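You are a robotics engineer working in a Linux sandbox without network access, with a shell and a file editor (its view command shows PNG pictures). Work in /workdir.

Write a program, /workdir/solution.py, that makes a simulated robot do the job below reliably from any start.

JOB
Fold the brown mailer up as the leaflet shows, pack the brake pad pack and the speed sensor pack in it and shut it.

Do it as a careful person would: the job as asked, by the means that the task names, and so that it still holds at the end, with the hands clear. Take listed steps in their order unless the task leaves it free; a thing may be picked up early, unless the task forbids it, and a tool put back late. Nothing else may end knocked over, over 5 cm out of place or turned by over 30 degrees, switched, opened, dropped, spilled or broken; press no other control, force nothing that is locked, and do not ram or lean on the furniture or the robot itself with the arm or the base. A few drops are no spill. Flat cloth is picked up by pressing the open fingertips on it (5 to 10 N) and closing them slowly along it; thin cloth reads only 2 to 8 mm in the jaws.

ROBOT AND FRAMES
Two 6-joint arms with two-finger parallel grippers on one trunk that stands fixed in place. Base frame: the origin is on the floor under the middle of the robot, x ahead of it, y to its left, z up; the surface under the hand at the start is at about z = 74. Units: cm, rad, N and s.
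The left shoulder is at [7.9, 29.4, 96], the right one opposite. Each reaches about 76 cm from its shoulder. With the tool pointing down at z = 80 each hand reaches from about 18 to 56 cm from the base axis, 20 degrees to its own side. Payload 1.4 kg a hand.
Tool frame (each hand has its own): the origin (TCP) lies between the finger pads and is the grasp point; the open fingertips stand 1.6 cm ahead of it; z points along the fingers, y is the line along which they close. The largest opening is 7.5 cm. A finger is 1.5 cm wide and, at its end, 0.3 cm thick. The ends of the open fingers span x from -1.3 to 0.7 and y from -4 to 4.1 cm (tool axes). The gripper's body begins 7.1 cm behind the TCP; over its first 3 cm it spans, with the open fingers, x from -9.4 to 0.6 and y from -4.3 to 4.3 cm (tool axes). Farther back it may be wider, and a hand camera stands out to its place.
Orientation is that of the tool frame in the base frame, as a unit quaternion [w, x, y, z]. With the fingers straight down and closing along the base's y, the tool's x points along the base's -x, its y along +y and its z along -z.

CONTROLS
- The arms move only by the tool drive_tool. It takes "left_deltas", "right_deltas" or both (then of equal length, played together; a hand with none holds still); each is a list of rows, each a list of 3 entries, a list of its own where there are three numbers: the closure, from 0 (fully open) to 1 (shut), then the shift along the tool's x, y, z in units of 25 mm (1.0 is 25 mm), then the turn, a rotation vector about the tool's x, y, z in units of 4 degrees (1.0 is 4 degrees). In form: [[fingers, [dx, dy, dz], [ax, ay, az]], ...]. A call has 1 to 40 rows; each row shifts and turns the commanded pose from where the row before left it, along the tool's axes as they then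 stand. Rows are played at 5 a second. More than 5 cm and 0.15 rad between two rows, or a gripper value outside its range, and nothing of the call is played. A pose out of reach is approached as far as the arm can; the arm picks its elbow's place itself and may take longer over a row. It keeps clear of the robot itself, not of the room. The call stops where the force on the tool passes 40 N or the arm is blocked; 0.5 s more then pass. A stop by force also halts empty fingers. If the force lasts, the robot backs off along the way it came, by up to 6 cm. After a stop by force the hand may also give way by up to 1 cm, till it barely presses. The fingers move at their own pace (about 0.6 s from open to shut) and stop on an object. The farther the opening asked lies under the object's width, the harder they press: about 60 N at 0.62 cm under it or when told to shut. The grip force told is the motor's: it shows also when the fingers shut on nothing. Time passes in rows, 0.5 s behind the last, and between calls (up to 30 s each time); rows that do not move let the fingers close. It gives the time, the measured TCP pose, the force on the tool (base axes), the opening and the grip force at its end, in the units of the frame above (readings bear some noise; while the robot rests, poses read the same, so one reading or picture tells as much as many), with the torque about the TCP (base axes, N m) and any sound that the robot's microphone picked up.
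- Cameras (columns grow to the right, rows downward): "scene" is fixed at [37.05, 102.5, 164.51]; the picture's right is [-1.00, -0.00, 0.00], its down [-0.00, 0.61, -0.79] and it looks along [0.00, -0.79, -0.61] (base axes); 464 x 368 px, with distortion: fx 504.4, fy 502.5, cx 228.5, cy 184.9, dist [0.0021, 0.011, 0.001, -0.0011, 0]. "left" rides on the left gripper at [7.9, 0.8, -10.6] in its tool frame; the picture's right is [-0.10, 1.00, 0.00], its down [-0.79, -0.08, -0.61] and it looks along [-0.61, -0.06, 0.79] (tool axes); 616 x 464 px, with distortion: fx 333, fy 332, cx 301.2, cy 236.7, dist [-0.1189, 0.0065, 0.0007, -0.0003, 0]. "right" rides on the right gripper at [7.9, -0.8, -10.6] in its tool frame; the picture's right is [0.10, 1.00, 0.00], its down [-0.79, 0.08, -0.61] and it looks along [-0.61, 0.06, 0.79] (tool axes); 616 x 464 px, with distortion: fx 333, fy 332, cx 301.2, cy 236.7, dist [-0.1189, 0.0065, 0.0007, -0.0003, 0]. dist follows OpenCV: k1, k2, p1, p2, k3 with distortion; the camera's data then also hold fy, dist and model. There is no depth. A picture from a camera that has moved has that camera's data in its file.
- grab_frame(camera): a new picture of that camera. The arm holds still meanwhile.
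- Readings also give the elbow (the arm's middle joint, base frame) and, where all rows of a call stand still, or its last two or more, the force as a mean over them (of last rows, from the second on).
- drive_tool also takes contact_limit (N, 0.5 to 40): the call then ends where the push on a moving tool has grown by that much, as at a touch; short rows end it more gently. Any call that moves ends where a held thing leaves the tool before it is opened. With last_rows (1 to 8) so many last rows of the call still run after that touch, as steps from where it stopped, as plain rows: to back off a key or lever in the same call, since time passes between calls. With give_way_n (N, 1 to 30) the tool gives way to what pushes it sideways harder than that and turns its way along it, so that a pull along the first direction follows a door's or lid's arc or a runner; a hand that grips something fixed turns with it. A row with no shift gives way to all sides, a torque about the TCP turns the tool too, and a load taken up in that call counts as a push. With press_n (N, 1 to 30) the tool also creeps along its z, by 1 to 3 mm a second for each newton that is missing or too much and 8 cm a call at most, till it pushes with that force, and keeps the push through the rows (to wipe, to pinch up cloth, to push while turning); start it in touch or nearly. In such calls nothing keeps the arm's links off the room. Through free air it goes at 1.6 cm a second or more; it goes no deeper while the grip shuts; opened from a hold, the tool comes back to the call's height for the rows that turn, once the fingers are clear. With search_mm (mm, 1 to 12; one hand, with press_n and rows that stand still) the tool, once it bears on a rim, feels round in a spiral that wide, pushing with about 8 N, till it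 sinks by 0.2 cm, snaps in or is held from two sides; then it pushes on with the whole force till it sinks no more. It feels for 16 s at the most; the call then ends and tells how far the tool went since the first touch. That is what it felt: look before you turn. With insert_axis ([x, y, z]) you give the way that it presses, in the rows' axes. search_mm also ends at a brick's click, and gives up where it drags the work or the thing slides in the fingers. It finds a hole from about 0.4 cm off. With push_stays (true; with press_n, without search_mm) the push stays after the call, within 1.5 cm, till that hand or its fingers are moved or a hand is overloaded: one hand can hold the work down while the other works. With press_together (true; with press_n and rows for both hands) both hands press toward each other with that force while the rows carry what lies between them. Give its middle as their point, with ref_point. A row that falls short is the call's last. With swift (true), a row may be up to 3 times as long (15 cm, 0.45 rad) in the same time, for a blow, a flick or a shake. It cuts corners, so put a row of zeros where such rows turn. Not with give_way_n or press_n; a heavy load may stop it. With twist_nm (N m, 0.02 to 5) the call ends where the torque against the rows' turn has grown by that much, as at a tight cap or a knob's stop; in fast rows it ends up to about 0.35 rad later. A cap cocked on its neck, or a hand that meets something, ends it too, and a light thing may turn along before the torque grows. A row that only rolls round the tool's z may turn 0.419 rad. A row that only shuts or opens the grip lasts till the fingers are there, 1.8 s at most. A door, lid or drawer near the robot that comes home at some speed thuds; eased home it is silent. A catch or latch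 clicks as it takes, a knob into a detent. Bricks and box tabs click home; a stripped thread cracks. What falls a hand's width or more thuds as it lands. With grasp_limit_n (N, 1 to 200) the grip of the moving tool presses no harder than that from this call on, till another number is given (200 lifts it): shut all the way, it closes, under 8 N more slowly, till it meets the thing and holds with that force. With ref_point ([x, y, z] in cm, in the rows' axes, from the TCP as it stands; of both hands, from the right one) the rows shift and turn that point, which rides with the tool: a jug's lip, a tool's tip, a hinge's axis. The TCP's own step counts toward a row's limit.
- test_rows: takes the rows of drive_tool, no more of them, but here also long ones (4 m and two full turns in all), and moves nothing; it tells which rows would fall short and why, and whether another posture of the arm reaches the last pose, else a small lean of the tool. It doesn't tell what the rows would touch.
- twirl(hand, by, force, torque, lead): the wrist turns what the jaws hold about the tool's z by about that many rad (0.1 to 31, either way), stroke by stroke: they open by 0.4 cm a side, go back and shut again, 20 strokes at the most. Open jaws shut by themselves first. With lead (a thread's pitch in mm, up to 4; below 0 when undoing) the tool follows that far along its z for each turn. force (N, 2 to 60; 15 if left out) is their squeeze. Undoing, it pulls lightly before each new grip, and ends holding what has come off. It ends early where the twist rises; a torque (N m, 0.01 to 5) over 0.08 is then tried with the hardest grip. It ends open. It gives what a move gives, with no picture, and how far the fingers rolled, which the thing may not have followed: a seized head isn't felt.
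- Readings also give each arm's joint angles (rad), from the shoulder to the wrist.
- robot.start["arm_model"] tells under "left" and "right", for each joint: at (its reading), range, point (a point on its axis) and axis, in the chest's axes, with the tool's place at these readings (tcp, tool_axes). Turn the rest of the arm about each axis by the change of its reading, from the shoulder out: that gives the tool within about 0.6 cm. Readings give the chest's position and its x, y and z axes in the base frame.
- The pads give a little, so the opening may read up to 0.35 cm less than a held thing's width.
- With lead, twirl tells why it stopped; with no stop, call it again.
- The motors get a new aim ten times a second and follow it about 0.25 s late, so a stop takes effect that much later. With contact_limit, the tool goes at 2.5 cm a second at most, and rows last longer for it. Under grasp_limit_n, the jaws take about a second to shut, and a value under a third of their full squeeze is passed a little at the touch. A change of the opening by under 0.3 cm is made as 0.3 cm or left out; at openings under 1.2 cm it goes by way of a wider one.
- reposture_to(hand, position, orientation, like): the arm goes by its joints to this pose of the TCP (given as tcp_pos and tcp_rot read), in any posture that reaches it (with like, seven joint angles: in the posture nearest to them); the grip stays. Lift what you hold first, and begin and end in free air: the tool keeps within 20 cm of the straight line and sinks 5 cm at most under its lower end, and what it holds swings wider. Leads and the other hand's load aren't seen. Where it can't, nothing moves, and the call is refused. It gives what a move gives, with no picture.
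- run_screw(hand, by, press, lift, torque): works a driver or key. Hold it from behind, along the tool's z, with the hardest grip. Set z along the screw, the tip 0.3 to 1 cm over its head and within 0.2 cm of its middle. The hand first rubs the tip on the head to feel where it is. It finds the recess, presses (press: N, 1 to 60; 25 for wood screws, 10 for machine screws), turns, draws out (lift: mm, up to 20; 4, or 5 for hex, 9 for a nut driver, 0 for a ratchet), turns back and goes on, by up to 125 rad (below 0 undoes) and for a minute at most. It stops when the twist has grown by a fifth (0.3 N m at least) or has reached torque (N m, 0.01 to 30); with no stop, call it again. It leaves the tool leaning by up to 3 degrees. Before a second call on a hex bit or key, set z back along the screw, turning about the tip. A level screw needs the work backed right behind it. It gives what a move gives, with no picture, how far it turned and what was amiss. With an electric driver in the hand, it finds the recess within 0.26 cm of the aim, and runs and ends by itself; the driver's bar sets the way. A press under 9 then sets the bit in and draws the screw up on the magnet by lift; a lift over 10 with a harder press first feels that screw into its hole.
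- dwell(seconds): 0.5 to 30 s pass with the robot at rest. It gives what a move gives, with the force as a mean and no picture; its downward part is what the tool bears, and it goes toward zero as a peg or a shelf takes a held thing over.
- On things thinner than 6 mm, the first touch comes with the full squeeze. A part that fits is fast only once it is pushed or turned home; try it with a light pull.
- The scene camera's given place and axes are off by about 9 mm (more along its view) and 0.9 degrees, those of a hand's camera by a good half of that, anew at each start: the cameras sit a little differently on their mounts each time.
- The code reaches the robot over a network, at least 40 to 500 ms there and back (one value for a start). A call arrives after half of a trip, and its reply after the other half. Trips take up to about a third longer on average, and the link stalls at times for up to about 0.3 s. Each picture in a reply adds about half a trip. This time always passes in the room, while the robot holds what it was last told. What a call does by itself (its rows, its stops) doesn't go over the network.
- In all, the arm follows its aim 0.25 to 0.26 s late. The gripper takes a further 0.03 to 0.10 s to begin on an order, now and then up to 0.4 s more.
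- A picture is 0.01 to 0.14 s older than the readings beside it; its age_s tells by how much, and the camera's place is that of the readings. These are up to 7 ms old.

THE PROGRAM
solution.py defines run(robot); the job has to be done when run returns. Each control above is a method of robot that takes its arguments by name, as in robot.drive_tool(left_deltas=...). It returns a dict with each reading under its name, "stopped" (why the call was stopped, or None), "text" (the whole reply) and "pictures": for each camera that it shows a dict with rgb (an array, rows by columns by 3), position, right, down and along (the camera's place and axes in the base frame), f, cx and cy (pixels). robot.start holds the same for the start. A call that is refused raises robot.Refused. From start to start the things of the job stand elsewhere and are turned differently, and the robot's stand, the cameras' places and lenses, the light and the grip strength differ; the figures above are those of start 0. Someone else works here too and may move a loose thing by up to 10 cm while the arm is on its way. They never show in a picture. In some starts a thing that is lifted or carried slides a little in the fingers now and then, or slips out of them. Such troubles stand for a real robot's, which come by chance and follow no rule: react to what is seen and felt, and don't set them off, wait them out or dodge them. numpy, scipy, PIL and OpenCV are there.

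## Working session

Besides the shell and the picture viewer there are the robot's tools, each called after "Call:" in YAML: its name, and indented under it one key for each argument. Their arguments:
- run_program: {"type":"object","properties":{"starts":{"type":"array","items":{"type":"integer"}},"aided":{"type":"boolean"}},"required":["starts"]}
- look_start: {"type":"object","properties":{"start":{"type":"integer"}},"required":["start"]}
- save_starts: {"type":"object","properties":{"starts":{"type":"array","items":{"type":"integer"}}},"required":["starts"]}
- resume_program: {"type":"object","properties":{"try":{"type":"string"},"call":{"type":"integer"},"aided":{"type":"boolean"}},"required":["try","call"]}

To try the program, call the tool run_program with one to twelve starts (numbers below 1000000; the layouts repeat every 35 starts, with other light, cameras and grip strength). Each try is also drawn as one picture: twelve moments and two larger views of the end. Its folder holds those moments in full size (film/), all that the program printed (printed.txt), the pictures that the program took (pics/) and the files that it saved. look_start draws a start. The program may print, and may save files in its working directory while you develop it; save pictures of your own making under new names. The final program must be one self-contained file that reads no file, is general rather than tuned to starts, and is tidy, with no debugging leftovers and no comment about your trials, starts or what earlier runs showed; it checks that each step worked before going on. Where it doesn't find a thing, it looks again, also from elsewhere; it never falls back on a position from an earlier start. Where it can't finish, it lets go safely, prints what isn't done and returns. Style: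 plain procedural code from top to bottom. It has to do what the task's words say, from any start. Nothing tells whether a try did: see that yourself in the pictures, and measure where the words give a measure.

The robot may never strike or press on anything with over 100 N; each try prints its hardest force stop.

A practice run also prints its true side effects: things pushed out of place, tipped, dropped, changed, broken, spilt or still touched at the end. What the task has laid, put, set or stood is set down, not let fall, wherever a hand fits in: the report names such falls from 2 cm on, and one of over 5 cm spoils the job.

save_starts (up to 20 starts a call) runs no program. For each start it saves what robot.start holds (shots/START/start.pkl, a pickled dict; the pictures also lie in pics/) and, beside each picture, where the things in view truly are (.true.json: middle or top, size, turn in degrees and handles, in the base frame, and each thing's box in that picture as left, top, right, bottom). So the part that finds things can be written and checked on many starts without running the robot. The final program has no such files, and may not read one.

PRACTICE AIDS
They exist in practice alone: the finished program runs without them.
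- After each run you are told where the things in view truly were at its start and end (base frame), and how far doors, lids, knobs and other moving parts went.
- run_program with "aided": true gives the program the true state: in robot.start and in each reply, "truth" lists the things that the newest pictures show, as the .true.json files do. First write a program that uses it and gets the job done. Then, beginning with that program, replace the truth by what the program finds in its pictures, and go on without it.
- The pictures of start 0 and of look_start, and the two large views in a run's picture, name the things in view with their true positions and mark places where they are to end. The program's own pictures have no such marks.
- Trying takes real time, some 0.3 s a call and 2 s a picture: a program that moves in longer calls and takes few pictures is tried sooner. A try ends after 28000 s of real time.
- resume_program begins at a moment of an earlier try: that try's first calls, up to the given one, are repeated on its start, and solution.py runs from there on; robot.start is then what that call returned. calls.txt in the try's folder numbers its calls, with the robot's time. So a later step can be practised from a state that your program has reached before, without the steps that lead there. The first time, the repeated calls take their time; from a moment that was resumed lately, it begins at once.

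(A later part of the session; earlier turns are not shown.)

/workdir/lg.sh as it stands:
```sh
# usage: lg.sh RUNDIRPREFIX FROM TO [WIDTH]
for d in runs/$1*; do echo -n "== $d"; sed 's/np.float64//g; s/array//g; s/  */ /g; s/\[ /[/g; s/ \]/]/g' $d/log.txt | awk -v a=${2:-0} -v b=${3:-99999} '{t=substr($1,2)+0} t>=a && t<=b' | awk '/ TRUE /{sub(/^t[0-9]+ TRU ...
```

Call:
run_program:
  starts: [13,14,15,16,17,18,19,2]
  aided: true

```text
start 13: the program ran to its end; ended at 64 s after 45 calls; force stops 0; side effects: none; picture: runs/125_start13/film.png
truly, at the start (base frame, cm): brown mailer middle [27.2, 40.3, 74.1], turned -170.0 degrees; brake pad pack middle [1.4, 56.0, 74.8], turned -91.0 degrees; brown mailer inside top [27.3, 39.9, 74.3], turned -170.0 degrees; speed sensor pack middle [40.5, 9.7, 74.8], turned -143.0 degrees; brown mailer back wall middle [28.7, 31.8, 74.1], turned to -0.0 degrees (shut 90.0, open 0.0); brown mailer tuck flap middle [31.6, 15.7, 74.1], turned to -0.0 degrees (shut 90.0, open 0.0); brown mailer left back ear middle [40.0, 34.0, 74.1], turned to 0.0 degrees (shut 90.0, open 0.0); brown mailer left outer wall middle [39.3, 42.4, 74.1], turned to -0.0 degrees (shut 90.0, open 0.0); brown mailer left wall top middle [42.5, 43.0, 74.1], turned to 0.0 degrees (shut 90.0, open 0.0); brown mailer front wall middle [25.8, 48.7, 74.1], turned to 0.0 degrees (shut 90.0, open 0.0); brown mailer lid middle [30.2, 23.6, 74.1], turned to -0.0 degrees (shut 90.0, open 0.0); brown mailer left front ear middle [37.1, 50.5, 74.1], turned to -0.0 degrees (shut 90.0, open 0.0); brown mailer left lid wing middle [40.4, 25.3, 74.1], turned to 0.0 degrees (shut 90.0, open 0.0); brown mailer left inner wall middle [45.6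, 43.5, 74.1], turned to 0.0 degrees (shut 90.0, open 0.0); brown mailer right back ear middle [17.4, 30.0, 74.1], turned to 0.0 degrees (shut 90.0, open 0.0); brown mailer right outer wall middle [15.2, 38.1, 74.1], turned to -0.0 degrees (shut 90.0, open 0.0)
truly, at the end (base frame, cm): brown mailer middle [27.2, 40.3, 74.1], turned -170.0 degrees; brake pad pack middle [1.4, 56.0, 74.8], turned -91.0 degrees; brown mailer inside top [27.3, 39.9, 74.3], turned -170.0 degrees; speed sensor pack middle [40.5, 9.7, 74.8], turned -143.0 degrees; brown mailer left lid wing middle [40.4, 25.3, 74.1], turned to 0.0 degrees (shut 90.0, open 0.0); brown mailer left back ear middle [40.0, 34.0, 74.1], turned to 0.0 degrees (shut 90.0, open 0.0); brown mailer lid middle [30.2, 23.6, 74.1], turned to -0.0 degrees (shut 90.0, open 0.0); brown mailer back wall middle [28.7, 31.8, 74.1], turned to -0.0 degrees (shut 90.0, open 0.0); brown mailer left outer wall middle [39.3, 42.4, 74.1], turned to -0.0 degrees (shut 90.0, open 0.0); brown mailer tuck flap middle [31.6, 15.7, 74.1], turned to -0.0 degrees (shut 90.0, open 0.0); brown mailer left wall top middle [42.5, 43.0, 74.1], turned to 0.0 degrees (shut 90.0, open 0.0); brown mailer left inner wall middle [45.6, 43.5, 74.1], turned to 0.0 degrees (shut 90.0, open 0.0); brown mailer right lid wing middle [20.0, 21.7, 74.1], turned to 0.0 degrees (shut 90.0, open 0.0); brown mailer right back ear middle [17.4, 30.0, 74.1], turned to 0.0 degrees (shut 90.0, open 0.0); brown mailer left front ear middle [37.1, 50.5, 74.1], turned to -0.0 degrees (shut 90.0, open 0.0); brown mailer front wall middle [25.8, 48.7, 74.1], turned to 0.0 degrees (shut 90.0, open 0.0)
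truly, parts that move: brown mailer back wall turns from 90 (shut) to 0 (open) degrees: -0 at the start, -0 to -0 on the way, -0 at the end; brown mailer tuck flap turns from 90 (shut) to 0 (open) degrees: -0 at the start, -0 to -0 on the way, -0 at the end; brown mailer left back ear turns from 90 (shut) to 0 (open) degrees: 0 at the start, 0 to 0 on the way, 0 at the end; brown mailer left outer wall turns from 90 (shut) to 0 (open) degrees: -0 at the start, -0 to -0 on the way, -0 at the end; brown mailer left wall top turns from 90 (shut) to 0 (open) degrees: 0 at the start, 0 to 0 on the way, 0 at the end; brown mailer front wall turns from 90 (shut) to 0 (open) degrees: 0 at the start, 0 to 0 on the way, 0 at the end; brown mailer lid turns from 90 (shut) to 0 (open) degrees: -0 at the start, -0 to -0 on the way, -0 at the end; brown mailer left front ear turns from 90 (shut) to 0 (open) degrees: -0 at the start, -0 to -0 on the way, -0 at the end
GAVE UP could not find the mailer and both packs

start 14: the program ran to its end; ended at 1679 s after 776 calls; force stops 1, the hardest at 40 N; side effects: none; picture: runs/125_start14/film.png
truly, at the start (base frame, cm): brown mailer middle [48.8, 8.5, 74.1], turned -155.0 degrees; brake pad pack middle [40.3, 27.3, 74.8], turned 148.0 degrees; brown mailer inside top [49.0, 8.2, 74.3], turned -155.0 degrees; speed sensor pack middle [44.1, -22.0, 74.8], turned -3.0 degrees; brown mailer right front ear middle [34.9, 11.3, 74.1], turned to -0.0 degrees (shut 90.0, open 0.0); brown mailer front wall middle [45.2, 16.2, 74.1], turned to 0.0 degrees (shut 90.0, open 0.0); brown mailer right inner wall middle [31.9, 0.6, 74.1], turned to 0.0 degrees (shut 90.0, open 0.0); brown mailer right wall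 top middle [34.8, 2.0, 74.1], turned to 0.0 degrees (shut 90.0, open 0.0); brown mailer right outer wall middle [37.7, 3.4, 74.1], turned to -0.0 degrees (shut 90.0, open 0.0); brown mailer right back ear middle [42.0, -4.0, 74.1], turned to 0.0 degrees (shut 90.0, open 0.0); brown mailer left front ear middle [55.7, 21.0, 74.1], turned to -0.0 degrees (shut 90.0, open 0.0); brown mailer right lid wing middle [46.6, -11.3, 74.1], turned to 0.0 degrees (shut 90.0, open 0.0); brown mailer back wall middle [52.4, 0.8, 74.1], turned to -0.0 degrees (shut 90.0, open 0.0); brown mailer left outer wall middle [59.9, 13.7, 74.1], turned to -0.0 degrees (shut 90.0, open 0.0); brown mailer left wall top middle [62.9, 15.1, 74.1], turned to 0.0 degrees (shut 90.0, open 0.0); brown mailer left back ear middle [62.8, 5.7, 74.1], turned to 0.0 degrees (shut 90.0, open 0.0)
truly, at the end (base frame, cm): brown mailer left wall top middle [39.2, 9.1, 80.0], turned to 81.1 degrees (shut 90.0, open 0.0); brown mailer right wall top middle [39.7, -8.9, 80.0], turned to 82.2 degrees (shut 90.0, open 0.0); brown mailer left outer wall middle [39.2, 9.4, 77.1], turned to 89.6 degrees (shut 90.0, open 0.0); brown mailer left inner wall middle [39.2, 8.7, 77.2], turned to 98.1 degrees (shut 90.0, open 0.0); brown mailer left lid wing middle [39.2, 8.2, 77.6], turned to 92.0 degrees (shut 90.0, open 0.0); brown mailer right outer wall middle [39.7, -9.3, 77.1], turned to 89.6 degrees (shut 90.0, open 0.0); brown mailer right inner wall middle [39.7, -8.5, 77.2], turned to 97.1 degrees (shut 90.0, open 0.0); brown mailer right lid wing middle [39.7, -8.0, 77.6], turned to 93.4 degrees (shut 90.0, open 0.0); brown mailer lid middle [39.5, 0.1, 79.7], turned to 91.3 degrees (shut 90.0, open 0.0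); brown mailer front wall middle [33.7, -0.1, 77.0], turned to 89.3 degrees (shut 90.0, open 0.0); brown mailer tuck flap middle [34.0, -0.1, 76.9], turned to 88.3 degrees (shut 90.0, open 0.0); brown mailer back wall middle [45.0, 0.3, 77.1], turned to 91.1 degrees (shut 90.0, open 0.0)
truly, parts that move: brown mailer right front ear turns from 90 (shut) to 0 (open) degrees: -0 at the start, -12 to 167.1 on the way, 89.5 at the end; brown mailer front wall turns from 90 (shut) to 0 (open) degrees: 0 at the start, -10.6 to 142.1 on the way, 89.3 at the end; brown mailer right inner wall turns from 90 (shut) to 0 (open) degrees: 0 at the start, 0 to 110.3 on the way, 97.1 at the end; brown mailer right wall top turns from 90 (shut) to 0 (open) degrees: 0 at the start, -1.1 to 98.4 on the way, 82.2 at the end; brown mailer right outer wall turns from 90 (shut) to 0 (open) degrees: -0 at the start, -1.3 to 90.5 on the way, 89.6 at the end; brown mailer right back ear turns from 90 (shut) to 0 (open) degrees: 0 at the start, -0.2 to 151.2 on the way, 89.5 at the end; brown mailer left front ear turns from 90 (shut) to 0 (open) degrees: -0 at the start, -12 to 165.5 on the way, 89.5 at the end; brown mailer right lid wing turns from 90 (shut) to 0 (open) degrees: 0 at the start, 0 to 164.6 on the way, 93.4 at the end
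raise the front and back walls: the left hand was held up
pack the brake pad pack: the fingers did not close on the pack
pack the brake pad pack: the pack has moved

start 15: the program ran to its end; ended at 1706 s after 781 calls; force stops 0; side effects: none; picture: runs/125_start15/film.png
truly, at the start (base frame, cm): brown mailer middle [37.4, -19.6, 74.1], turned -140.0 degrees; brake pad pack middle [56.8, 2.9, 74.8], turned 11.0 degrees; brown mailer inside top [37.6, -19.9, 74.3], turned -140.0 degrees; speed sensor pack middle [23.9, -45.9, 74.8], turned -55.0 degrees; brown mailer right back ear middle [34.0, -33.5, 74.1], turned to 0.0 degrees (shut 90.0, open 0.0); brown mailer right outer wall middle [28.0, -27.5, 74.1], turned to -0.0 degrees (shut 90.0, open 0.0); brown mailer right wall top middle [25.5, -29.6, 74.1], turned to 0.0 degrees (shut 90.0, open 0.0); brown mailer right lid wing middle [40.4, -39.3, 74.1], turned to 0.0 degrees (shut 90.0, open 0.0); brown mailer right inner wall middle [23.1, -31.6, 74.1], turned to 0.0 degrees (shut 90.0, open 0.0); brown mailer back wall middle [42.9, -26.2, 74.1], turned to -0.0 degrees (shut 90.0, open 0.0); brown mailer lid middle [48.2, -32.6, 74.1], turned to -0.0 degrees (shut 90.0, open 0.0); brown mailer right front ear middle [23.2, -20.5, 74.1], turned to -0.0 degrees (shut 90.0, open 0.0); brown mailer front wall middle [31.9, -13.1, 74.1], turned to 0.0 degrees (shut 90.0, open 0.0); brown mailer tuck flap middle [53.4, -38.8, 74.1], turned to -0.0 degrees (shut 90.0, open 0.0); brown mailer left back ear middle [51.6, -18.7, 74.1], turned to 0.0 degrees (shut 90.0, open 0.0); brown mailer left lid wing middle [56.2, -26.1, 74.1], turned to 0.0 degrees (shut 90.0, open 0.0)
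truly, at the end (base frame, cm): brown mailer right wall top middle [41.7, -14.5, 80.0], turned to 83.0 degrees (shut 90.0, open 0.0); brown mailer right outer wall middle [41.6, -14.8, 77.1], turned to 89.6 degrees (shut 90.0, open 0.0); brown mailer right lid wing middle [41.8, -13.5, 77.6], turned to 94.3 degrees (shut 90.0, open 0.0); brown mailer right inner wall middle [41.7, -14.1, 77.2], turned to 96.3 degrees (shut 90.0, open 0.0); brown mailer left wall top middle [42.7, 3.5, 80.0], turned to 80.0 degrees (shut 90.0, open 0.0); brown mailer lid middle [42.2, -5.5, 79.7], turned to 91.1 degrees (shut 90.0, open 0.0); brown mailer left outer wall middle [42.7, 3.9, 77.1], turned to 89.6 degrees (shut 90.0, open 0.0); brown mailer left inner wall middle [42.7, 3.1, 77.2], turned to 99.2 degrees (shut 90.0, open 0.0); brown mailer left lid wing middle [42.7, 2.7, 77.6], turned to 90.2 degrees (shut 90.0, open 0.0); brown mailer front wall middle [36.5, -5.1, 77.0], turned to 89.3 degrees (shut 90.0, open 0.0); brown mailer tuck flap middle [36.8, -5.2, 77.0], turned to 88.5 degrees (shut 90.0, open 0.0); brown mailer back wall middle [47.8, -5.8, 77.1], turned to 91.1 degrees (shut 90.0, open 0.0); leaflet middle [65.2, -52.1, 87.3], turned -135.0 degrees
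truly, parts that move: brown mailer right back ear turns from 90 (shut) to 0 (open) degrees: 0 at the start, -0.1 to 152.8 on the way, 89.5 at the end; brown mailer right outer wall turns from 90 (shut) to 0 (open) degrees: -0 at the start, -1.1 to 90.5 on the way, 89.6 at the end; brown mailer right wall top turns from 90 (shut) to 0 (open) degrees: 0 at the start, 0 to 99.2 on the way, 83 at the end; brown mailer right lid wing turns from 90 (shut) to 0 (open) degrees: 0 at the start, 0 to 165.9 on the way, 94.3 at the end; brown mailer right inner wall turns from 90 (shut) to 0 (open) degrees: 0 at the start, 0 to 98.7 on the way, 96.3 at the end; brown mailer back wall turns from 90 (shut) to 0 (open) degrees: -0 at the start, -0 to 134.9 on the way, 91.1 at the end; brown mailer lid turns from 90 (shut) to 0 (open) degrees: -0 at the start, -3.8 to 91.4 on the way, 91.1 at the end; brown mailer right front ear turns from 90 (shut) to 0 (open) degrees: -0 at the start, -24 to 169.8 on the way, 89.5 at the end
set the brake pad pack aside: the right hand was held up

start 16: the program ran to its end; ended at 1321 s after 694 calls; force stops 0; side effects: none; picture: runs/125_start16/film.png
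truly, at the start (base frame, cm): brown mailer middle [39.9, -3.4, 74.1], turned -119.0 degrees; brake pad pack middle [46.4, 26.5, 74.8], turned 48.0 degrees; brown mailer inside top [40.3, -3.5, 74.3], turned -119.0 degrees; speed sensor pack middle [28.6, -32.4, 74.8], turned -78.0 degrees; brown mailer right inner wall middle [30.9, -19.7, 74.1], turned to 0.0 degrees (shut 90.0, open 0.0); brown mailer right wall top middle [32.4, -16.9, 74.1], turned to 0.0 degrees (shut 90.0, open 0.0); brown mailer right outer wall middle [34.0, -14.1, 74.1], turned to -0.0 degrees (shut 90.0, open 0.0); brown mailer right back ear middle [41.8, -17.5, 74.1], turned to 0.0 degrees (shut 90.0, open 0.0); brown mailer right front ear middle [27.0, -9.3, 74.1], turned to -0.0 degrees (shut 90.0, open 0.0); brown mailer right lid wing middle [49.9, -20.6, 74.1], turned to 0.0 degrees (shut 90.0, open 0.0); brown mailer back wall middle [47.4, -7.5, 74.1], turned to -0.0 degrees (shut 90.0, open 0.0); brown mailer front wall middle [32.5, 0.8, 74.1], turned to 0.0 degrees (shut 90.0, open 0.0); brown mailer lid middle [54.8, -11.5, 74.1], turned to -0.0 degrees (shut 90.0, open 0.0); brown mailer tuck flap middle [61.8, -15.4, 74.1], turned to -0.0 degrees (shut 90.0, open 0.0); brown mailer left back ear middle [52.8, 2.6, 74.1], turned to 0.0 degrees (shut 90.0, open 0.0); brown mailer left outer wall middle [45.8, 7.4, 74.1], turned to -0.0 degrees (shut 90.0, open 0.0)
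truly, at the end (base frame, cm): brown mailer left wall top middle [40.3, 9.2, 80.0], turned to 81.3 degrees (shut 90.0, open 0.0); brown mailer right wall top middle [40.5, -8.8, 80.0], turned to 81.1 degrees (shut 90.0, open 0.0); brown mailer left outer wall middle [40.3, 9.5, 77.1], turned to 89.6 degrees (shut 90.0, open 0.0); brown mailer left inner wall middle [40.3, 8.8, 77.2], turned to 97.9 degrees (shut 90.0, open 0.0); brown mailer left lid wing middle [40.3, 8.3, 77.6], turned to 92.1 degrees (shut 90.0, open 0.0); brown mailer right outer wall middle [40.5, -9.2, 77.1], turned to 89.6 degrees (shut 90.0, open 0.0); brown mailer right inner wall middle [40.5, -8.5, 77.2], turned to 98.1 degrees (shut 90.0, open 0.0); brown mailer right lid wing middle [40.5, -7.9, 77.6], turned to 92.4 degrees (shut 90.0, open 0.0); brown mailer lid middle [40.4, 0.2, 79.7], turned to 91.0 degrees (shut 90.0, open 0.0); brown mailer tuck flap middle [35.1, 0.1, 77.0], turned to 89.9 degrees (shut 90.0, open 0.0); brown mailer front wall middle [34.7, 0.1, 77.0], turned to 89.3 degrees (shut 90.0, open 0.0); brown mailer back wall middle [46.0, 0.2, 77.1], turned to 91.2 degrees (shut 90.0, open 0.0); leaflet middle [75.1, 9.5, 87.3], turned -79.0 degrees
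truly, parts that move: brown mailer right inner wall turns from 90 (shut) to 0 (open) degrees: 0 at the start, 0 to 110.1 on the way, 98.1 at the end; brown mailer right wall top turns from 90 (shut) to 0 (open) degrees: 0 at the start, -1.1 to 98.8 on the way, 81.1 at the end; brown mailer right outer wall turns from 90 (shut) to 0 (open) degrees: -0 at the start, -0.6 to 90.5 on the way, 89.6 at the end; brown mailer right back ear turns from 90 (shut) to 0 (open) degrees: 0 at the start, -0.4 to 155.3 on the way, 89.5 at the end; brown mailer right front ear turns from 90 (shut) to 0 (open) degrees: -0 at the start, -10.9 to 168.6 on the way, 89.5 at the end; brown mailer right lid wing turns from 90 (shut) to 0 (open) degrees: 0 at the start, -0.1 to 163.3 on the way, 92.4 at the end; brown mailer back wall turns from 90 (shut) to 0 (open) degrees: -0 at the start, -0 to 135.2 on the way, 91.2 at the end; brown mailer front wall turns from 90 (shut) to 0 (open) degrees: 0 at the start, -9.2 to 141.6 on the way, 89.3 at the end

start 17: the program ran to its end; ended at 1531 s after 709 calls; force stops 0; side effects: none; picture: runs/125_start17/film.png
truly, at the start (base frame, cm): brown mailer middle [36.0, 2.6, 74.1], turned -81.0 degrees; brake pad pack middle [48.6, 31.4, 74.8], turned -123.0 degrees; brown mailer inside top [36.4, 2.7, 74.3], turned -81.0 degrees; speed sensor pack middle [46.2, -37.2, 74.8], turned -73.0 degrees; brown mailer right inner wall middle [38.9, -15.8, 74.1], turned to 0.0 degrees (shut 90.0, open 0.0); brown mailer right wall top middle [38.4, -12.7, 74.1], turned to 0.0 degrees (shut 90.0, open 0.0); brown mailer right outer wall middle [37.9, -9.5, 74.1], turned to -0.0 degrees (shut 90.0, open 0.0); brown mailer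 right front ear middle [29.5, -10.1, 74.1], turned to -0.0 degrees (shut 90.0, open 0.0); brown mailer right back ear middle [46.1, -7.4, 74.1], turned to 0.0 degrees (shut 90.0, open 0.0); brown mailer front wall middle [27.6, 1.3, 74.1], turned to 0.0 degrees (shut 90.0, open 0.0); brown mailer right lid wing middle [54.4, -4.9, 74.1], turned to 0.0 degrees (shut 90.0, open 0.0); brown mailer back wall middle [44.5, 3.9, 74.1], turned to -0.0 degrees (shut 90.0, open 0.0); brown mailer lid middle [52.7, 5.2, 74.1], turned to -0.0 degrees (shut 90.0, open 0.0); leaflet middle [71.5, -17.5, 87.3], turned -98.0 degrees; brown mailer left front ear middle [25.9, 12.6, 74.1], turned to -0.0 degrees (shut 90.0, open 0.0); brown mailer left inner wall middle [33.1, 21.0, 74.1], turned to 0.0 degrees (shut 90.0, open 0.0)
truly, at the end (base frame, cm): brown mailer left wall top middle [40.0, 9.9, 80.0], turned to 81.1 degrees (shut 90.0, open 0.0); brown mailer right wall top middle [39.8, -8.1, 80.0], turned to 80.6 degrees (shut 90.0, open 0.0); brown mailer left outer wall middle [40.0, 10.3, 77.1], turned to 89.6 degrees (shut 90.0, open 0.0); brown mailer left lid wing middle [39.9, 9.0, 77.9], turned to 92.5 degrees (shut 90.0, open 0.0); brown mailer right outer wall middle [39.8, -8.4, 77.1], turned to 89.6 degrees (shut 90.0, open 0.0); brown mailer left inner wall middle [39.9, 9.6, 77.2], turned to 98.1 degrees (shut 90.0, open 0.0); brown mailer right lid wing middle [39.8, -7.2, 77.9], turned to 92.6 degrees (shut 90.0, open 0.0); brown mailer right inner wall middle [39.8, -7.7, 77.2], turned to 98.6 degrees (shut 90.0, open 0.0); brown mailer lid middle [39.9, 0.9, 80.1], turned to 88.0 degrees (shut 90.0, open 0.0); brown mailer tuck flap middle [34.5, 1.0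, 77.6], turned to 91.5 degrees (shut 90.0, open 0.0); brown mailer front wall middle [34.2, 1.0, 77.0], turned to 89.4 degrees (shut 90.0, open 0.0); brown mailer back wall middle [45.5, 0.9, 77.1], turned to 90.9 degrees (shut 90.0, open 0.0); leaflet middle [71.5, -17.5, 87.3], turned -98.0 degrees
truly, parts that move: brown mailer right inner wall turns from 90 (shut) to 0 (open) degrees: 0 at the start, 0 to 110.1 on the way, 98.6 at the end; brown mailer right wall top turns from 90 (shut) to 0 (open) degrees: 0 at the start, -1 to 99 on the way, 80.6 at the end; brown mailer right outer wall turns from 90 (shut) to 0 (open) degrees: -0 at the start, -0.5 to 90.7 on the way, 89.6 at the end; brown mailer right front ear turns from 90 (shut) to 0 (open) degrees: -0 at the start, -16.5 to 172 on the way, 89.5 at the end; brown mailer right back ear turns from 90 (shut) to 0 (open) degrees: 0 at the start, -0.2 to 154.2 on the way, 89.5 at the end; brown mailer front wall turns from 90 (shut) to 0 (open) degrees: 0 at the start, -0.8 to 144 on the way, 89.4 at the end; brown mailer right lid wing turns from 90 (shut) to 0 (open) degrees: 0 at the start, 0 to 162.8 on the way, 92.6 at the end; brown mailer back wall turns from 90 (shut) to 0 (open) degrees: -0 at the start, -0 to 126.5 on the way, 90.9 at the end
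pack the speed sensor pack: the pack has moved

start 18: the program ran to its end; ended at 1391 s after 644 calls; force stops 0; side effects: none; picture: runs/125_start18/film.png
truly, at the start (base frame, cm): brown mailer middle [39.9, 7.2, 74.1], turned 1.0 degrees; brake pad pack middle [30.4, 42.8, 74.8], turned -112.0 degrees; brown mailer inside top [39.9, 7.6, 74.3], turned 1.0 degrees; speed sensor pack middle [40.2, -24.2, 74.8], turned -63.0 degrees; brown mailer left front ear middle [28.6, -1.5, 74.1], turned to -0.0 degrees (shut 90.0, open 0.0); brown mailer front wall middle [40.1, -1.3, 74.1], turned to 0.0 degrees (shut 90.0, open 0.0); brown mailer left outer wall middle [27.7, 6.9, 74.1], turned to -0.0 degrees (shut 90.0, open 0.0); brown mailer left wall top middle [24.5, 6.9, 74.1], turned to -0.0 degrees (shut 90.0, open 0.0); brown mailer left lid wing middle [29.3, 24.0, 74.1], turned to 0.0 degrees (shut 90.0, open 0.0); brown mailer left inner wall middle [21.3, 6.8, 74.1], turned to -0.0 degrees (shut 90.0, open 0.0); brown mailer lid middle [39.6, 24.1, 74.1], turned to -0.0 degrees (shut 90.0, open 0.0); brown mailer left back ear middle [28.3, 15.4, 74.1], turned to 0.0 degrees (shut 90.0, open 0.0); brown mailer tuck flap middle [39.4, 32.1, 74.1], turned to -0.0 degrees (shut 90.0, open 0.0); brown mailer right front ear middle [51.6, -1.0, 74.1], turned to -0.0 degrees (shut 90.0, open 0.0); brown mailer back wall middle [39.8, 15.7, 74.1], turned to -0.0 degrees (shut 90.0, open 0.0); brown mailer right lid wing middle [49.9, 24.4, 74.1], turned to 0.0 degrees (shut 90.0, open 0.0)
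truly, at the end (base frame, cm): brown mailer left wall top middle [40.6, 9.9, 80.0], turned to 82.5 degrees (shut 90.0, open 0.0); brown mailer right wall top middle [41.4, -8.1, 80.0], turned to 83.7 degrees (shut 90.0, open 0.0); brown mailer left outer wall middle [40.6, 10.2, 77.1], turned to 89.6 degrees (shut 90.0, open 0.0); brown mailer left lid wing middle [40.6, 9.0, 77.7], turned to 91.9 degrees (shut 90.0, open 0.0); brown mailer left inner wall middle [40.6, 9.5, 77.2], turned to 96.7 degrees (shut 90.0, open 0.0); brown mailer right outer wall middle [41.4, -8.4, 77.1], turned to 89.6 degrees (shut 90.0, open 0.0); brown mailer right lid wing middle [41.3, -7.3, 77.7], turned to 90.2 degrees (shut 90.0, open 0.0); brown mailer right inner wall middle [41.3, -7.7, 77.2], turned to 95.5 degrees (shut 90.0, open 0.0); brown mailer lid middle [41.0, 0.9, 79.8], turned to 90.5 degrees (shut 90.0, open 0.0); brown mailer tuck flap middle [35.6, 0.7, 77.1], turned to 89.1 degrees (shut 90.0, open 0.0); brown mailer front wall middle [35.3, 0.6, 77.0], turned to 89.3 degrees (shut 90.0, open 0.0); brown mailer back wall middle [46.6, 1.1, 77.1], turned to 91.1 degrees (shut 90.0, open 0.0)
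truly, parts that move: brown mailer left front ear turns from 90 (shut) to 0 (open) degrees: -0 at the start, -20.7 to 170.7 on the way, 89.5 at the end; brown mailer front wall turns from 90 (shut) to 0 (open) degrees: 0 at the start, -8.5 to 145.5 on the way, 89.3 at the end; brown mailer left outer wall turns from 90 (shut) to 0 (open) degrees: -0 at the start, -1.8 to 90.5 on the way, 89.6 at the end; brown mailer left wall top turns from 90 (shut) to 0 (open) degrees: -0 at the start, -0.3 to 99.3 on the way, 82.5 at the end; brown mailer left lid wing turns from 90 (shut) to 0 (open) degrees: 0 at the start, 0 to 161.6 on the way, 91.9 at the end; brown mailer left inner wall turns from 90 (shut) to 0 (open) degrees: -0 at the start, -0.1 to 108.5 on the way, 96.7 at the end; brown mailer lid turns from 90 (shut) to 0 (open) degrees: -0 at the start, -2.3 to 91.3 on the way, 90.5 at the end; brown mailer left back ear turns from 90 (shut) to 0 (open) degrees: 0 at the start, -0.3 to 158.7 on the way, 89.5 at the end

start 19: the program ran to its end; ended at 1334 s after 713 calls; force stops 0; side effects: none; picture: runs/125_start19/film.png
truly, at the start (base frame, cm): brown mailer middle [36.9, 1.4, 74.1], turned -64.0 degrees; brake pad pack middle [37.2, 26.0, 74.8], turned 124.0 degrees; brown mailer inside top [37.2, 1.6, 74.3], turned -64.0 degrees; speed sensor pack middle [43.1, -28.3, 74.8], turned 129.0 degrees; brown mailer right front ear middle [34.3, -12.6, 74.1], turned to -0.0 degrees (shut 90.0, open 0.0); brown mailer left inner wall middle [28.8, 18.2, 74.1], turned to 0.0 degrees (shut 90.0, open 0.0); brown mailer left wall top middle [30.1, 15.3, 74.1], turned to 0.0 degrees (shut 90.0, open 0.0); brown mailer left back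 ear middle [39.5, 15.4, 74.1], turned to 0.0 degrees (shut 90.0, open 0.0); brown mailer left outer wall middle [31.5, 12.4, 74.1], turned to -0.0 degrees (shut 90.0, open 0.0); brown mailer front wall middle [29.2, -2.3, 74.1], turned to 0.0 degrees (shut 90.0, open 0.0); brown mailer right outer wall middle [42.2, -9.6, 74.1], turned to -0.0 degrees (shut 90.0, open 0.0); brown mailer right wall top middle [43.6, -12.6, 74.1], turned to 0.0 degrees (shut 90.0, open 0.0); brown mailer left lid wing middle [47.7, 18.1, 74.1], turned to 0.0 degrees (shut 90.0, open 0.0); brown mailer right inner wall middle [45.0, -15.4, 74.1], turned to 0.0 degrees (shut 90.0, open 0.0); brown mailer left front ear middle [24.3, 8.1, 74.1], turned to -0.0 degrees (shut 90.0, open 0.0); brown mailer back wall middle [44.6, 5.1, 74.1], turned to -0.0 degrees (shut 90.0, open 0.0)
truly, at the end (base frame, cm): brown mailer left wall top middle [40.2, 9.2, 80.0], turned to 80.7 degrees (shut 90.0, open 0.0); brown mailer right wall top middle [39.8, -8.8, 80.0], turned to 81.3 degrees (shut 90.0, open 0.0); brown mailer left outer wall middle [40.2, 9.6, 77.1], turned to 89.6 degrees (shut 90.0, open 0.0); brown mailer left inner wall middle [40.2, 8.8, 77.2], turned to 98.5 degrees (shut 90.0, open 0.0); brown mailer left lid wing middle [40.2, 8.4, 77.6], turned to 91.1 degrees (shut 90.0, open 0.0); brown mailer right outer wall middle [39.8, -9.1, 77.1], turned to 89.6 degrees (shut 90.0, open 0.0); brown mailer right inner wall middle [39.8, -8.4, 77.2], turned to 97.9 degrees (shut 90.0, open 0.0); brown mailer right lid wing middle [39.8, -7.9, 77.6], turned to 92.1 degrees (shut 90.0, open 0.0); brown mailer lid middle [40.0, 0.2, 79.7], turned to 91.3 degrees (shut 90.0, open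 0.0); brown mailer front wall middle [34.3, 0.3, 77.0], turned to 89.3 degrees (shut 90.0, open 0.0); brown mailer tuck flap middle [34.6, 0.3, 76.9], turned to 88.3 degrees (shut 90.0, open 0.0); brown mailer back wall middle [45.6, 0.1, 77.1], turned to 91.1 degrees (shut 90.0, open 0.0); leaflet middle [76.1, 11.5, 87.3], turned -100.0 degrees
truly, parts that move: brown mailer right front ear turns from 90 (shut) to 0 (open) degrees: -0 at the start, -15.9 to 172 on the way, 89.5 at the end; brown mailer left inner wall turns from 90 (shut) to 0 (open) degrees: 0 at the start, -0.3 to 110.5 on the way, 98.5 at the end; brown mailer left wall top turns from 90 (shut) to 0 (open) degrees: 0 at the start, -0.5 to 99.6 on the way, 80.7 at the end; brown mailer left back ear turns from 90 (shut) to 0 (open) degrees: 0 at the start, -0.3 to 158.1 on the way, 89.5 at the end; brown mailer left outer wall turns from 90 (shut) to 0 (open) degrees: -0 at the start, -1.3 to 90.5 on the way, 89.6 at the end; brown mailer front wall turns from 90 (shut) to 0 (open) degrees: 0 at the start, -8.7 to 144.3 on the way, 89.3 at the end; brown mailer right outer wall turns from 90 (shut) to 0 (open) degrees: -0 at the start, -2.6 to 90.5 on the way, 89.6 at the end; brown mailer right wall top turns from 90 (shut) to 0 (open) degrees: 0 at the start, -1.2 to 98.5 on the way, 81.3 at the end

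start 2: the program ran to its end; ended at 1229 s after 676 calls; force stops 0; side effects: none; picture: runs/125_start2/film.png
truly, at the start (base frame, cm): brown mailer middle [52.5, -7.0, 74.1], turned 73.0 degrees; brake pad pack middle [43.0, 28.3, 74.8], turned -77.0 degrees; brown mailer inside top [52.1, -6.9, 74.3], turned 73.0 degrees; speed sensor pack middle [32.5, -28.8, 74.8], turned -44.0 degrees; brown mailer left back ear middle [41.0, -15.5, 74.1], turned to 0.0 degrees (shut 90.0, open 0.0); brown mailer left lid wing middle [33.1, -11.8, 74.1], turned to 0.0 degrees (shut 90.0, open 0.0); brown mailer right lid wing middle [39.3, 7.9, 74.1], turned to 0.0 degrees (shut 90.0, open 0.0); brown mailer tuck flap middle [28.6, 0.4, 74.1], turned to -0.0 degrees (shut 90.0, open 0.0); brown mailer left wall top middle [47.8, -21.8, 74.1], turned to 0.0 degrees (shut 90.0, open 0.0); brown mailer left outer wall middle [48.8, -18.7, 74.1], turned to -0.0 degrees (shut 90.0, open 0.0); brown mailer lid middle [36.3, -2.0, 74.1], turned to -0.0 degrees (shut 90.0, open 0.0); brown mailer left inner wall middle [46.9, -24.8, 74.1], turned to 0.0 degrees (shut 90.0, open 0.0); brown mailer back wall middle [44.3, -4.5, 74.1], turned to -0.0 degrees (shut 90.0, open 0.0); brown mailer right back ear middle [47.9, 6.4, 74.1], turned to 0.0 degrees (shut 90.0, open 0.0); brown mailer left front ear middle [57.1, -20.5, 74.1], turned to -0.0 degrees (shut 90.0, open 0.0); brown mailer right outer wall middle [56.1, 4.7, 74.1], turned to -0.0 degrees (shut 90.0, open 0.0)
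truly, at the end (base frame, cm): brown mailer left wall top middle [40.3, 9.7, 80.0], turned to 81.4 degrees (shut 90.0, open 0.0); brown mailer right wall top middle [41.1, -8.3, 80.0], turned to 86.0 degrees (shut 90.0, open 0.0); brown mailer left outer wall middle [40.3, 10.0, 77.1], turned to 89.6 degrees (shut 90.0, open 0.0); brown mailer left lid wing middle [40.2, 8.8, 77.9], turned to 91.6 degrees (shut 90.0, open 0.0); brown mailer left inner wall middle [40.3, 9.3, 77.2], turned to 97.8 degrees (shut 90.0, open 0.0); brown mailer right outer wall middle [41.1, -8.7, 77.1], turned to 89.5 degrees (shut 90.0, open 0.0); brown mailer right lid wing middle [41.0, -7.5, 77.9], turned to 91.0 degrees (shut 90.0, open 0.0); brown mailer right inner wall middle [41.1, -7.9, 77.1], turned to 93.3 degrees (shut 90.0, open 0.0); brown mailer lid middle [40.8, 0.7, 80.1], turned to 87.8 degrees (shut 90.0, open 0.0); brown mailer tuck flap middle [35.3, 0.4, 77.6], turned to 91.8 degrees (shut 90.0, open 0.0); brown mailer front wall middle [35.0, 0.4, 77.0], turned to 89.3 degrees (shut 90.0, open 0.0); brown mailer back wall middle [46.3, 1.0, 77.1], turned to 91.0 degrees (shut 90.0, open 0.0)
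truly, parts that move: brown mailer left back ear turns from 90 (shut) to 0 (open) degrees: 0 at the start, 0 to 160.3 on the way, 89.5 at the end; brown mailer left lid wing turns from 90 (shut) to 0 (open) degrees: 0 at the start, 0 to 162 on the way, 91.6 at the end; brown mailer right lid wing turns from 90 (shut) to 0 (open) degrees: 0 at the start, 0 to 161 on the way, 91 at the end; brown mailer tuck flap turns from 90 (shut) to 0 (open) degrees: -0 at the start, -0 to 136.2 on the way, 91.8 at the end; brown mailer left wall top turns from 90 (shut) to 0 (open) degrees: 0 at the start, 0 to 99.1 on the way, 81.4 at the end; brown mailer left outer wall turns from 90 (shut) to 0 (open) degrees: -0 at the start, -0.4 to 90.5 on the way, 89.6 at the end; brown mailer lid turns from 90 (shut) to 0 (open) degrees: -0 at the start, -3.3 to 91.4 on the way, 87.8 at the end; brown mailer left inner wall turns from 90 (shut) to 0 (open) degrees: 0 at the start, 0 to 103.7 on the way, 97.8 at the end
```

```bash
cd /workdir; python3 sm.py 125 | cut -c1-400; sh lg.sh 125_start17 1380 1600 200; sh lg.sh 125_start2 1130 1600 200;  sh lg.sh 125_start18 1300 1600 200
```

```text
== 125_start13 packLOST packLOST !GAVE UP could not find the mailer and both packs
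== 125_start14 setbrakpadpackasid{}44; setspeesenspackasid{}63; turnblan{}80; #lay_out t252
   STOP(t312 row 23 (right hand): the force on the tool passed its limit ) !raise the front and back walls: the left hand was held up raisfronandbackwall{front=4/3 back=36/35 base=35/36}143; raisfronandbackwall{back=64/64 front=64/64 base=0/0}171; brinboxhome{}188; brinboxhome{}206; stanfronwallup{fe-=-7/-1 fe+=-7/-1}242; #fold_front_and_back t540
   foldbackear{fe-=-6/-1 fe+=-7/-1 be+=84/84}257; foldfronear{fe-=-6/-1 fe+=93/93}263; foldbackear{be-=90/88}282; foldfronear{fe-=91/92}288; #fold_ears t683
   raissidewall{fe-=88/92 outer-=50/47}307; raissidewall{top-=1/6 outer+=40/39}333; H:click, click locksidewall{top-=2/6 top+=64/81 fe+=93/90}407; brinboxhome{top-=2/6}426; H:click, click locksidewall{wing-=6/0 top-=76/81}489; #fold_sides t1092
   !pack the brake pad pack: the fingers did not close on the pack packbrakpadpack{}500; packLOST !pack the brake pad pack: the pack has moved packbrakpadpack{}523; packbrakpadpack{}551; packspeesenspack{}580; #pack_both t1292
   creatuck{tuck=31/33}608; foldtuck{tuck=65/65}619; foldwing{wing-=88/92}660; foldwing{wing-=87/92 wing+=94/94}710; #fold_lid t1555
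   shutlid{wing-=86/92}759; shutlid{wing-=86/92}771; #shut_lid t1664
  
== 125_start15 STOP(t65 ["ached as far as the arm can: row 1 (row 1: the arm would m) !set the brake pad pack aside: the right hand was held up STOP(t72 ["roached as far as the arm can: row 2 (row 2: the arm would) setbrakpadpackasid{}40; packLOST setbrakpadpackasid{}75; turnblan{}94; STOP(t260 ['proached as far as the arm can: row 2 (row 2: the arm woul) turnblan{}113; turnblan{}130; #lay_out t39
   raisfronandbackwall{front=67/64 back=62/63 base=0/0}197; brinboxhome{}216; brinboxhome{}235; stanfronwallup{}271; #fold_front_and_back t634
   foldbackear{be+=85/85}287; foldfronear{fe+=95/95}293; foldbackear{be-=88/87}311; foldfronear{fe-=95/95}322; #fold_ears t790
   raissidewall{outer-=45/43}341; raissidewall{top-=1/6 outer+=41/41}366; H:click, click locksidewall{top+=66/81 top-=2/6 inner+=109/98 be+=82/90 fe+=94/90}421; brinboxhome{top-=2/6}439; H:click, click locksidewall{top-=75/80 fe-=95/90}513; #fold_sides t1196
   packbrakpadpack{}544; packspeesenspack{}563; packspeesenspack{}591; #pack_both t1336
   creatuck{tuck=33/34}614; foldtuck{tuck=62/64}625; foldwing{wing-=89/90}673; foldwing{wing+=95/94}722; #fold_lid t1603
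   shutlid{lid=92/91}776; #shut_lid t1691
  
== 125_start16 setbrakpadpackasid{}44; setspeesenspackasid{}65; turnblan{}82; turnblan{}100; turnblan{}117; #lay_out t290
   raisfronandbackwall{front=62/63 back=63/64 base=0/0}182; brinboxhome{}198; brinboxhome{}213; stanfronwallup{fe-=-7/-1 fe+=-7/-1}246; #fold_front_and_back t489
   foldbackear{fe-=-7/-1 fe+=-6/-1 be+=86/86}261; foldfronear{fe-=-7/-1 fe+=95/94}267; foldbackear{fe-=-4/-1 be-=88/87}285; foldfronear{fe-=91/91}291; #fold_ears t621
   raissidewall{outer-=45/43}308; raissidewall{top-=1/6 outer+=37/36}332; H:click, click locksidewall{top-=1/6 top+=73/80 fe+=94/90 inner+=103/99}402; H:click, click locksidewall{top-=76/81}464; #fold_sides t930
   packbrakpadpack{}490; packspeesenspack{}515; #pack_both t1016
   creatuck{tuck=28/34}543; foldtuck{tuck=65/66}554; foldwing{wing-=92/92}597; foldwing{wing+=93/92}642; #fold_lid t1241
   p0.31 shutlid{}689; #shut_lid t1309
  
== 125_start17 setbrakpadpackasid{}46; turnblan{}64; turnblan{}82; #lay_out t283
   raisfronandbackwall{front=64/61 back=53/58 base=0/0}157; brinboxhome{}174; brinboxhome{}193; stanfronwallup{}228; #fold_front_and_back t526
   foldbackear{be+=87/86}243; foldfronear{fe+=97/96}249; foldbackear{be-=90/89}268; foldfronear{fe-=96/94}274; #fold_ears t670
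   raissidewall{outer-=34/34}287; raissidewall{outer+=48/47}318; brinboxhome{}334; H:click, click locksidewall{top+=71/80 fe+=96/90 inner+=104/99 be+=84/90}397; H:click, click locksidewall{wing-=7/0 top-=73/81 fe-=94/90 inner-=102/98}451; #fold_sides t1033
   packbrakpadpack{}479; !pack the speed sensor pack: the pack has moved packspeesenspack{}487; packspeesenspack{}515; #pack_both t1154
   creatuck{tuck=28/33}543; foldtuck{tuck=68/68}554; foldwing{wing-=89/93}603; foldwing{wing+=93/93 wing-=87/93}650; #fold_lid t1428
   p0.31 shutlid{wing-=87/92 lid=85/88 tuck=89/92}704; #shut_lid t1516
  
== 125_start18 setspeesenspackasid{}50; turnblan{}67; #lay_out t199
   raisfronandbackwall{back=62/63 front=64/65 base=0/0}129; brinboxhome{}145; brinboxhome{}165; stanfronwallup{}197; #fold_front_and_back t429
   foldbackear{be+=86/85}213; foldfronear{fe+=96/95}219; foldbackear{be-=90/88}238; foldfronear{fe-=97/95}244; #fold_ears t576
   raissidewall{outer-=43/41}257; raissidewall{top-=1/4 outer+=38/38}280; H:click, click locksidewall{top+=72/82 fe+=95/90 inner+=103/97}347; H:click, click locksidewall{wing-=7/0 top-=75/82 fe-=95/90 inner-=101/97}414; #fold_sides t935
   packbrakpadpack{}441; packspeesenspack{}467; #pack_both t1036
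   creatuck{tuck=27/33}496; foldtuck{tuck=67/68}508; foldwing{wing-=89/92}547; foldwing{wing-=88/92 wing+=90/90}589; #fold_lid t1293
   p0.32 shutlid{wing-=88/92}639; #shut_lid t1376
  
== 125_start19 setbrakpadpackasid{}49; setspeesenspackasid{}70; turnblan{}87; turnblan{}104; #lay_out t255
   raisfronandbackwall{back=62/63 front=64/63 base=0/0}174; brinboxhome{}193; brinboxhome{}212; stanfronwallup{}242; #fold_front_and_back t461
   foldbackear{be+=84/84}258; foldfronear{fe+=97/96}264; foldbackear{be-=89/87}283; foldfronear{fe-=94/92}289; #fold_ears t596
   raissidewall{outer-=40/37}302; raissidewall{top-=0/6 outer+=44/41}329; H:click, click locksidewall{top-=1/5 top+=71/80 fe+=95/90 inner+=103/99}406; H:click, click locksidewall{wing-=4/0 top-=71/80 inner-=104/99}464; #fold_sides t916
   packbrakpadpack{}488; packspeesenspack{}515; #pack_both t1001
   creatuck{tuck=30/34}541; foldtuck{tuck=65/65}552; foldwing{wing-=89/91}597; foldwing{wing-=87/91 wing+=92/92}643; #fold_lid t1226
   shutlid{wing-=86/91 lid=79/78 tuck=90/99}697; shutlid{wing-=86/91 lid=84/91 tuck=85/88}708; #shut_lid t1322
  
== 125_start2 setbrakpadpackasid{}51; setspeesenspackasid{}71; turnblan{}88; #lay_out t208
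   raisfronandbackwall{back=55/57 front=63/62 base=0/0}157; brinboxhome{}176; brinboxhome{}191; stanfronwallup{}226; #fold_front_and_back t411
   foldbackear{be+=86/86}241; foldfronear{fe+=95/94}247; foldbackear{be-=90/89}266; foldfronear{fe-=95/94}272; #fold_ears t542
   raissidewall{outer-=45/43}284; raissidewall{top-=1/5 outer+=40/40}310; H:click, click locksidewall{top+=77/85 fe+=94/90 inner+=100/94}376; H:click, click locksidewall{top-=74/81 top+=82/86 fe-=93/90 inner-=102/98 inner+=98/93}435; #fold_sides t830
   packbrakpadpack{top+=82/86 inner+=98/93}465; packspeesenspack{top+=82/86 inner+=98/93}491; #pack_both t916
   creatuck{top+=82/86 tuck=27/33 inner+=98/93}520; foldtuck{top+=82/86 tuck=66/67 inner+=98/93}530; foldwing{wing-=93/92 top+=82/86 inner+=98/93}575; foldwing{wing+=93/91 top+=82/86 inner+=98/93}622; #fold_lid t1146
   shutlid{top+=82/86 inner+=98/93 lid=85/88 tuck=92/92}671; #shut_lid t1217
  
== runs/125_start17
t1428 obs650 lr 0.91 [40.9 0.1 -91.1] err[0.7 -0.5 -0.4] wing+=93/93 wing-=87/93  M650
t1428 DONE fold_lid front=90 back=90 tuck=66 fe+=90 be+=90 wing+=93 outer+=90 top+=82 inner+=98 fe-=90 be-=90 wing-=87 outer-=90 top-=82 inner-=98 M650
t1428 plan left 0.31 [0. 0. 0.] tilt10 az0 
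t1438 obs653 lr 0.93 [41. 0.1 -91.2] err[0.8 -0.5 -0.5] wing-=87/93 
t1468 STOP row 4 (left hand): the held thing left the tool 
t1480 STOP row 2 (left hand): the held thing left the tool 
t1516 obs704 lr 0.90 [40.6 0.4 -90.7] err[0.7 -0.5 -0.2] wing-=87/92 lid=85/88 tuck=89/92  M704
t1516 DONE shut_lid front=90 back=90 lid=85 tuck=89 fe+=90 be+=90 wing+=92 outer+=90 top+=82 inner+=98 fe-=90 be-=90 wing-=87 outer-=90 top-=82 inner-=98 M706 => end [39.9 0.9 -90.5] front?=90 back?=9
== runs/125_start2
t1146 obs622 lr 0.91 [40.9 0.1 -89.3] err[0.1 -0.2 -0.2] wing+=93/91 top+=82/86 inner+=98/93  M622
t1146 DONE fold_lid front=89 back=90 tuck=65 fe+=90 be+=90 wing+=93 outer+=90 top+=82 inner+=98 fe-=90 be-=90 wing-=90 outer-=90 top-=82 inner-=98 M622
t1146 plan left 0.47 [-2. 0. 0.] tilt10 az0 
t1155 obs625 lr 0.93 [41. 0.1 -89.3] err[0.2 -0.1 -0.3] top+=82/86 
t1168 STOP row 3 (left hand): the held thing left the tool 
t1176 STOP row 4 (left hand): the held thing left the tool 
t1181 STOP row 4 (left hand): the held thing left the tool 
t1186 STOP row 1 (left hand): the held thing left the tool 
t1192 STOP row 1 (left hand): the held thing left the tool 
t1217 obs671 lr 0.90 [40.8 0.6 -87.7] err[0.1 -0.1 -0.3] top+=82/86 inner+=98/93 lid=85/88 tuck=92/92  M671
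t1217 DONE shut_lid front=90 back=90 lid=85 tuck=92 fe+=90 be+=90 wing+=92 outer+=90 top+=82 inner+=98 fe-=90 be-=90 wing-=91 outer-=90 top-=82 inner-=98 M673 => end [40.7 0.7 -87.4] front?=90 back?=9
== runs/125_start18
t1303 obs592 lr 0.93 [41.1 0.3 -88.7] err[0.1 -0.2 -0.7] wing-=88/92 
t1328 STOP row 5 (left hand): the held thing left the tool 
t1337 STOP row 1 (left hand): the held thing left the tool 
t1345 STOP row 1 (left hand): the held thing left the tool 
t1376 obs639 lr 0.88 [41. 0.8 -88.] err[-0. -0.1 -0.4] wing-=88/92  M639
t1376 DONE shut_lid front=90 back=90 lid=84 tuck=89 fe+=90 be+=90 wing+=90 outer+=90 top+=82 inner+=98 fe-=90 be-=90 wing-=88 outer-=90 top-=82 inner-=98 M641 => end [41. 0.9 -87.5] front?=90 back?=91
```

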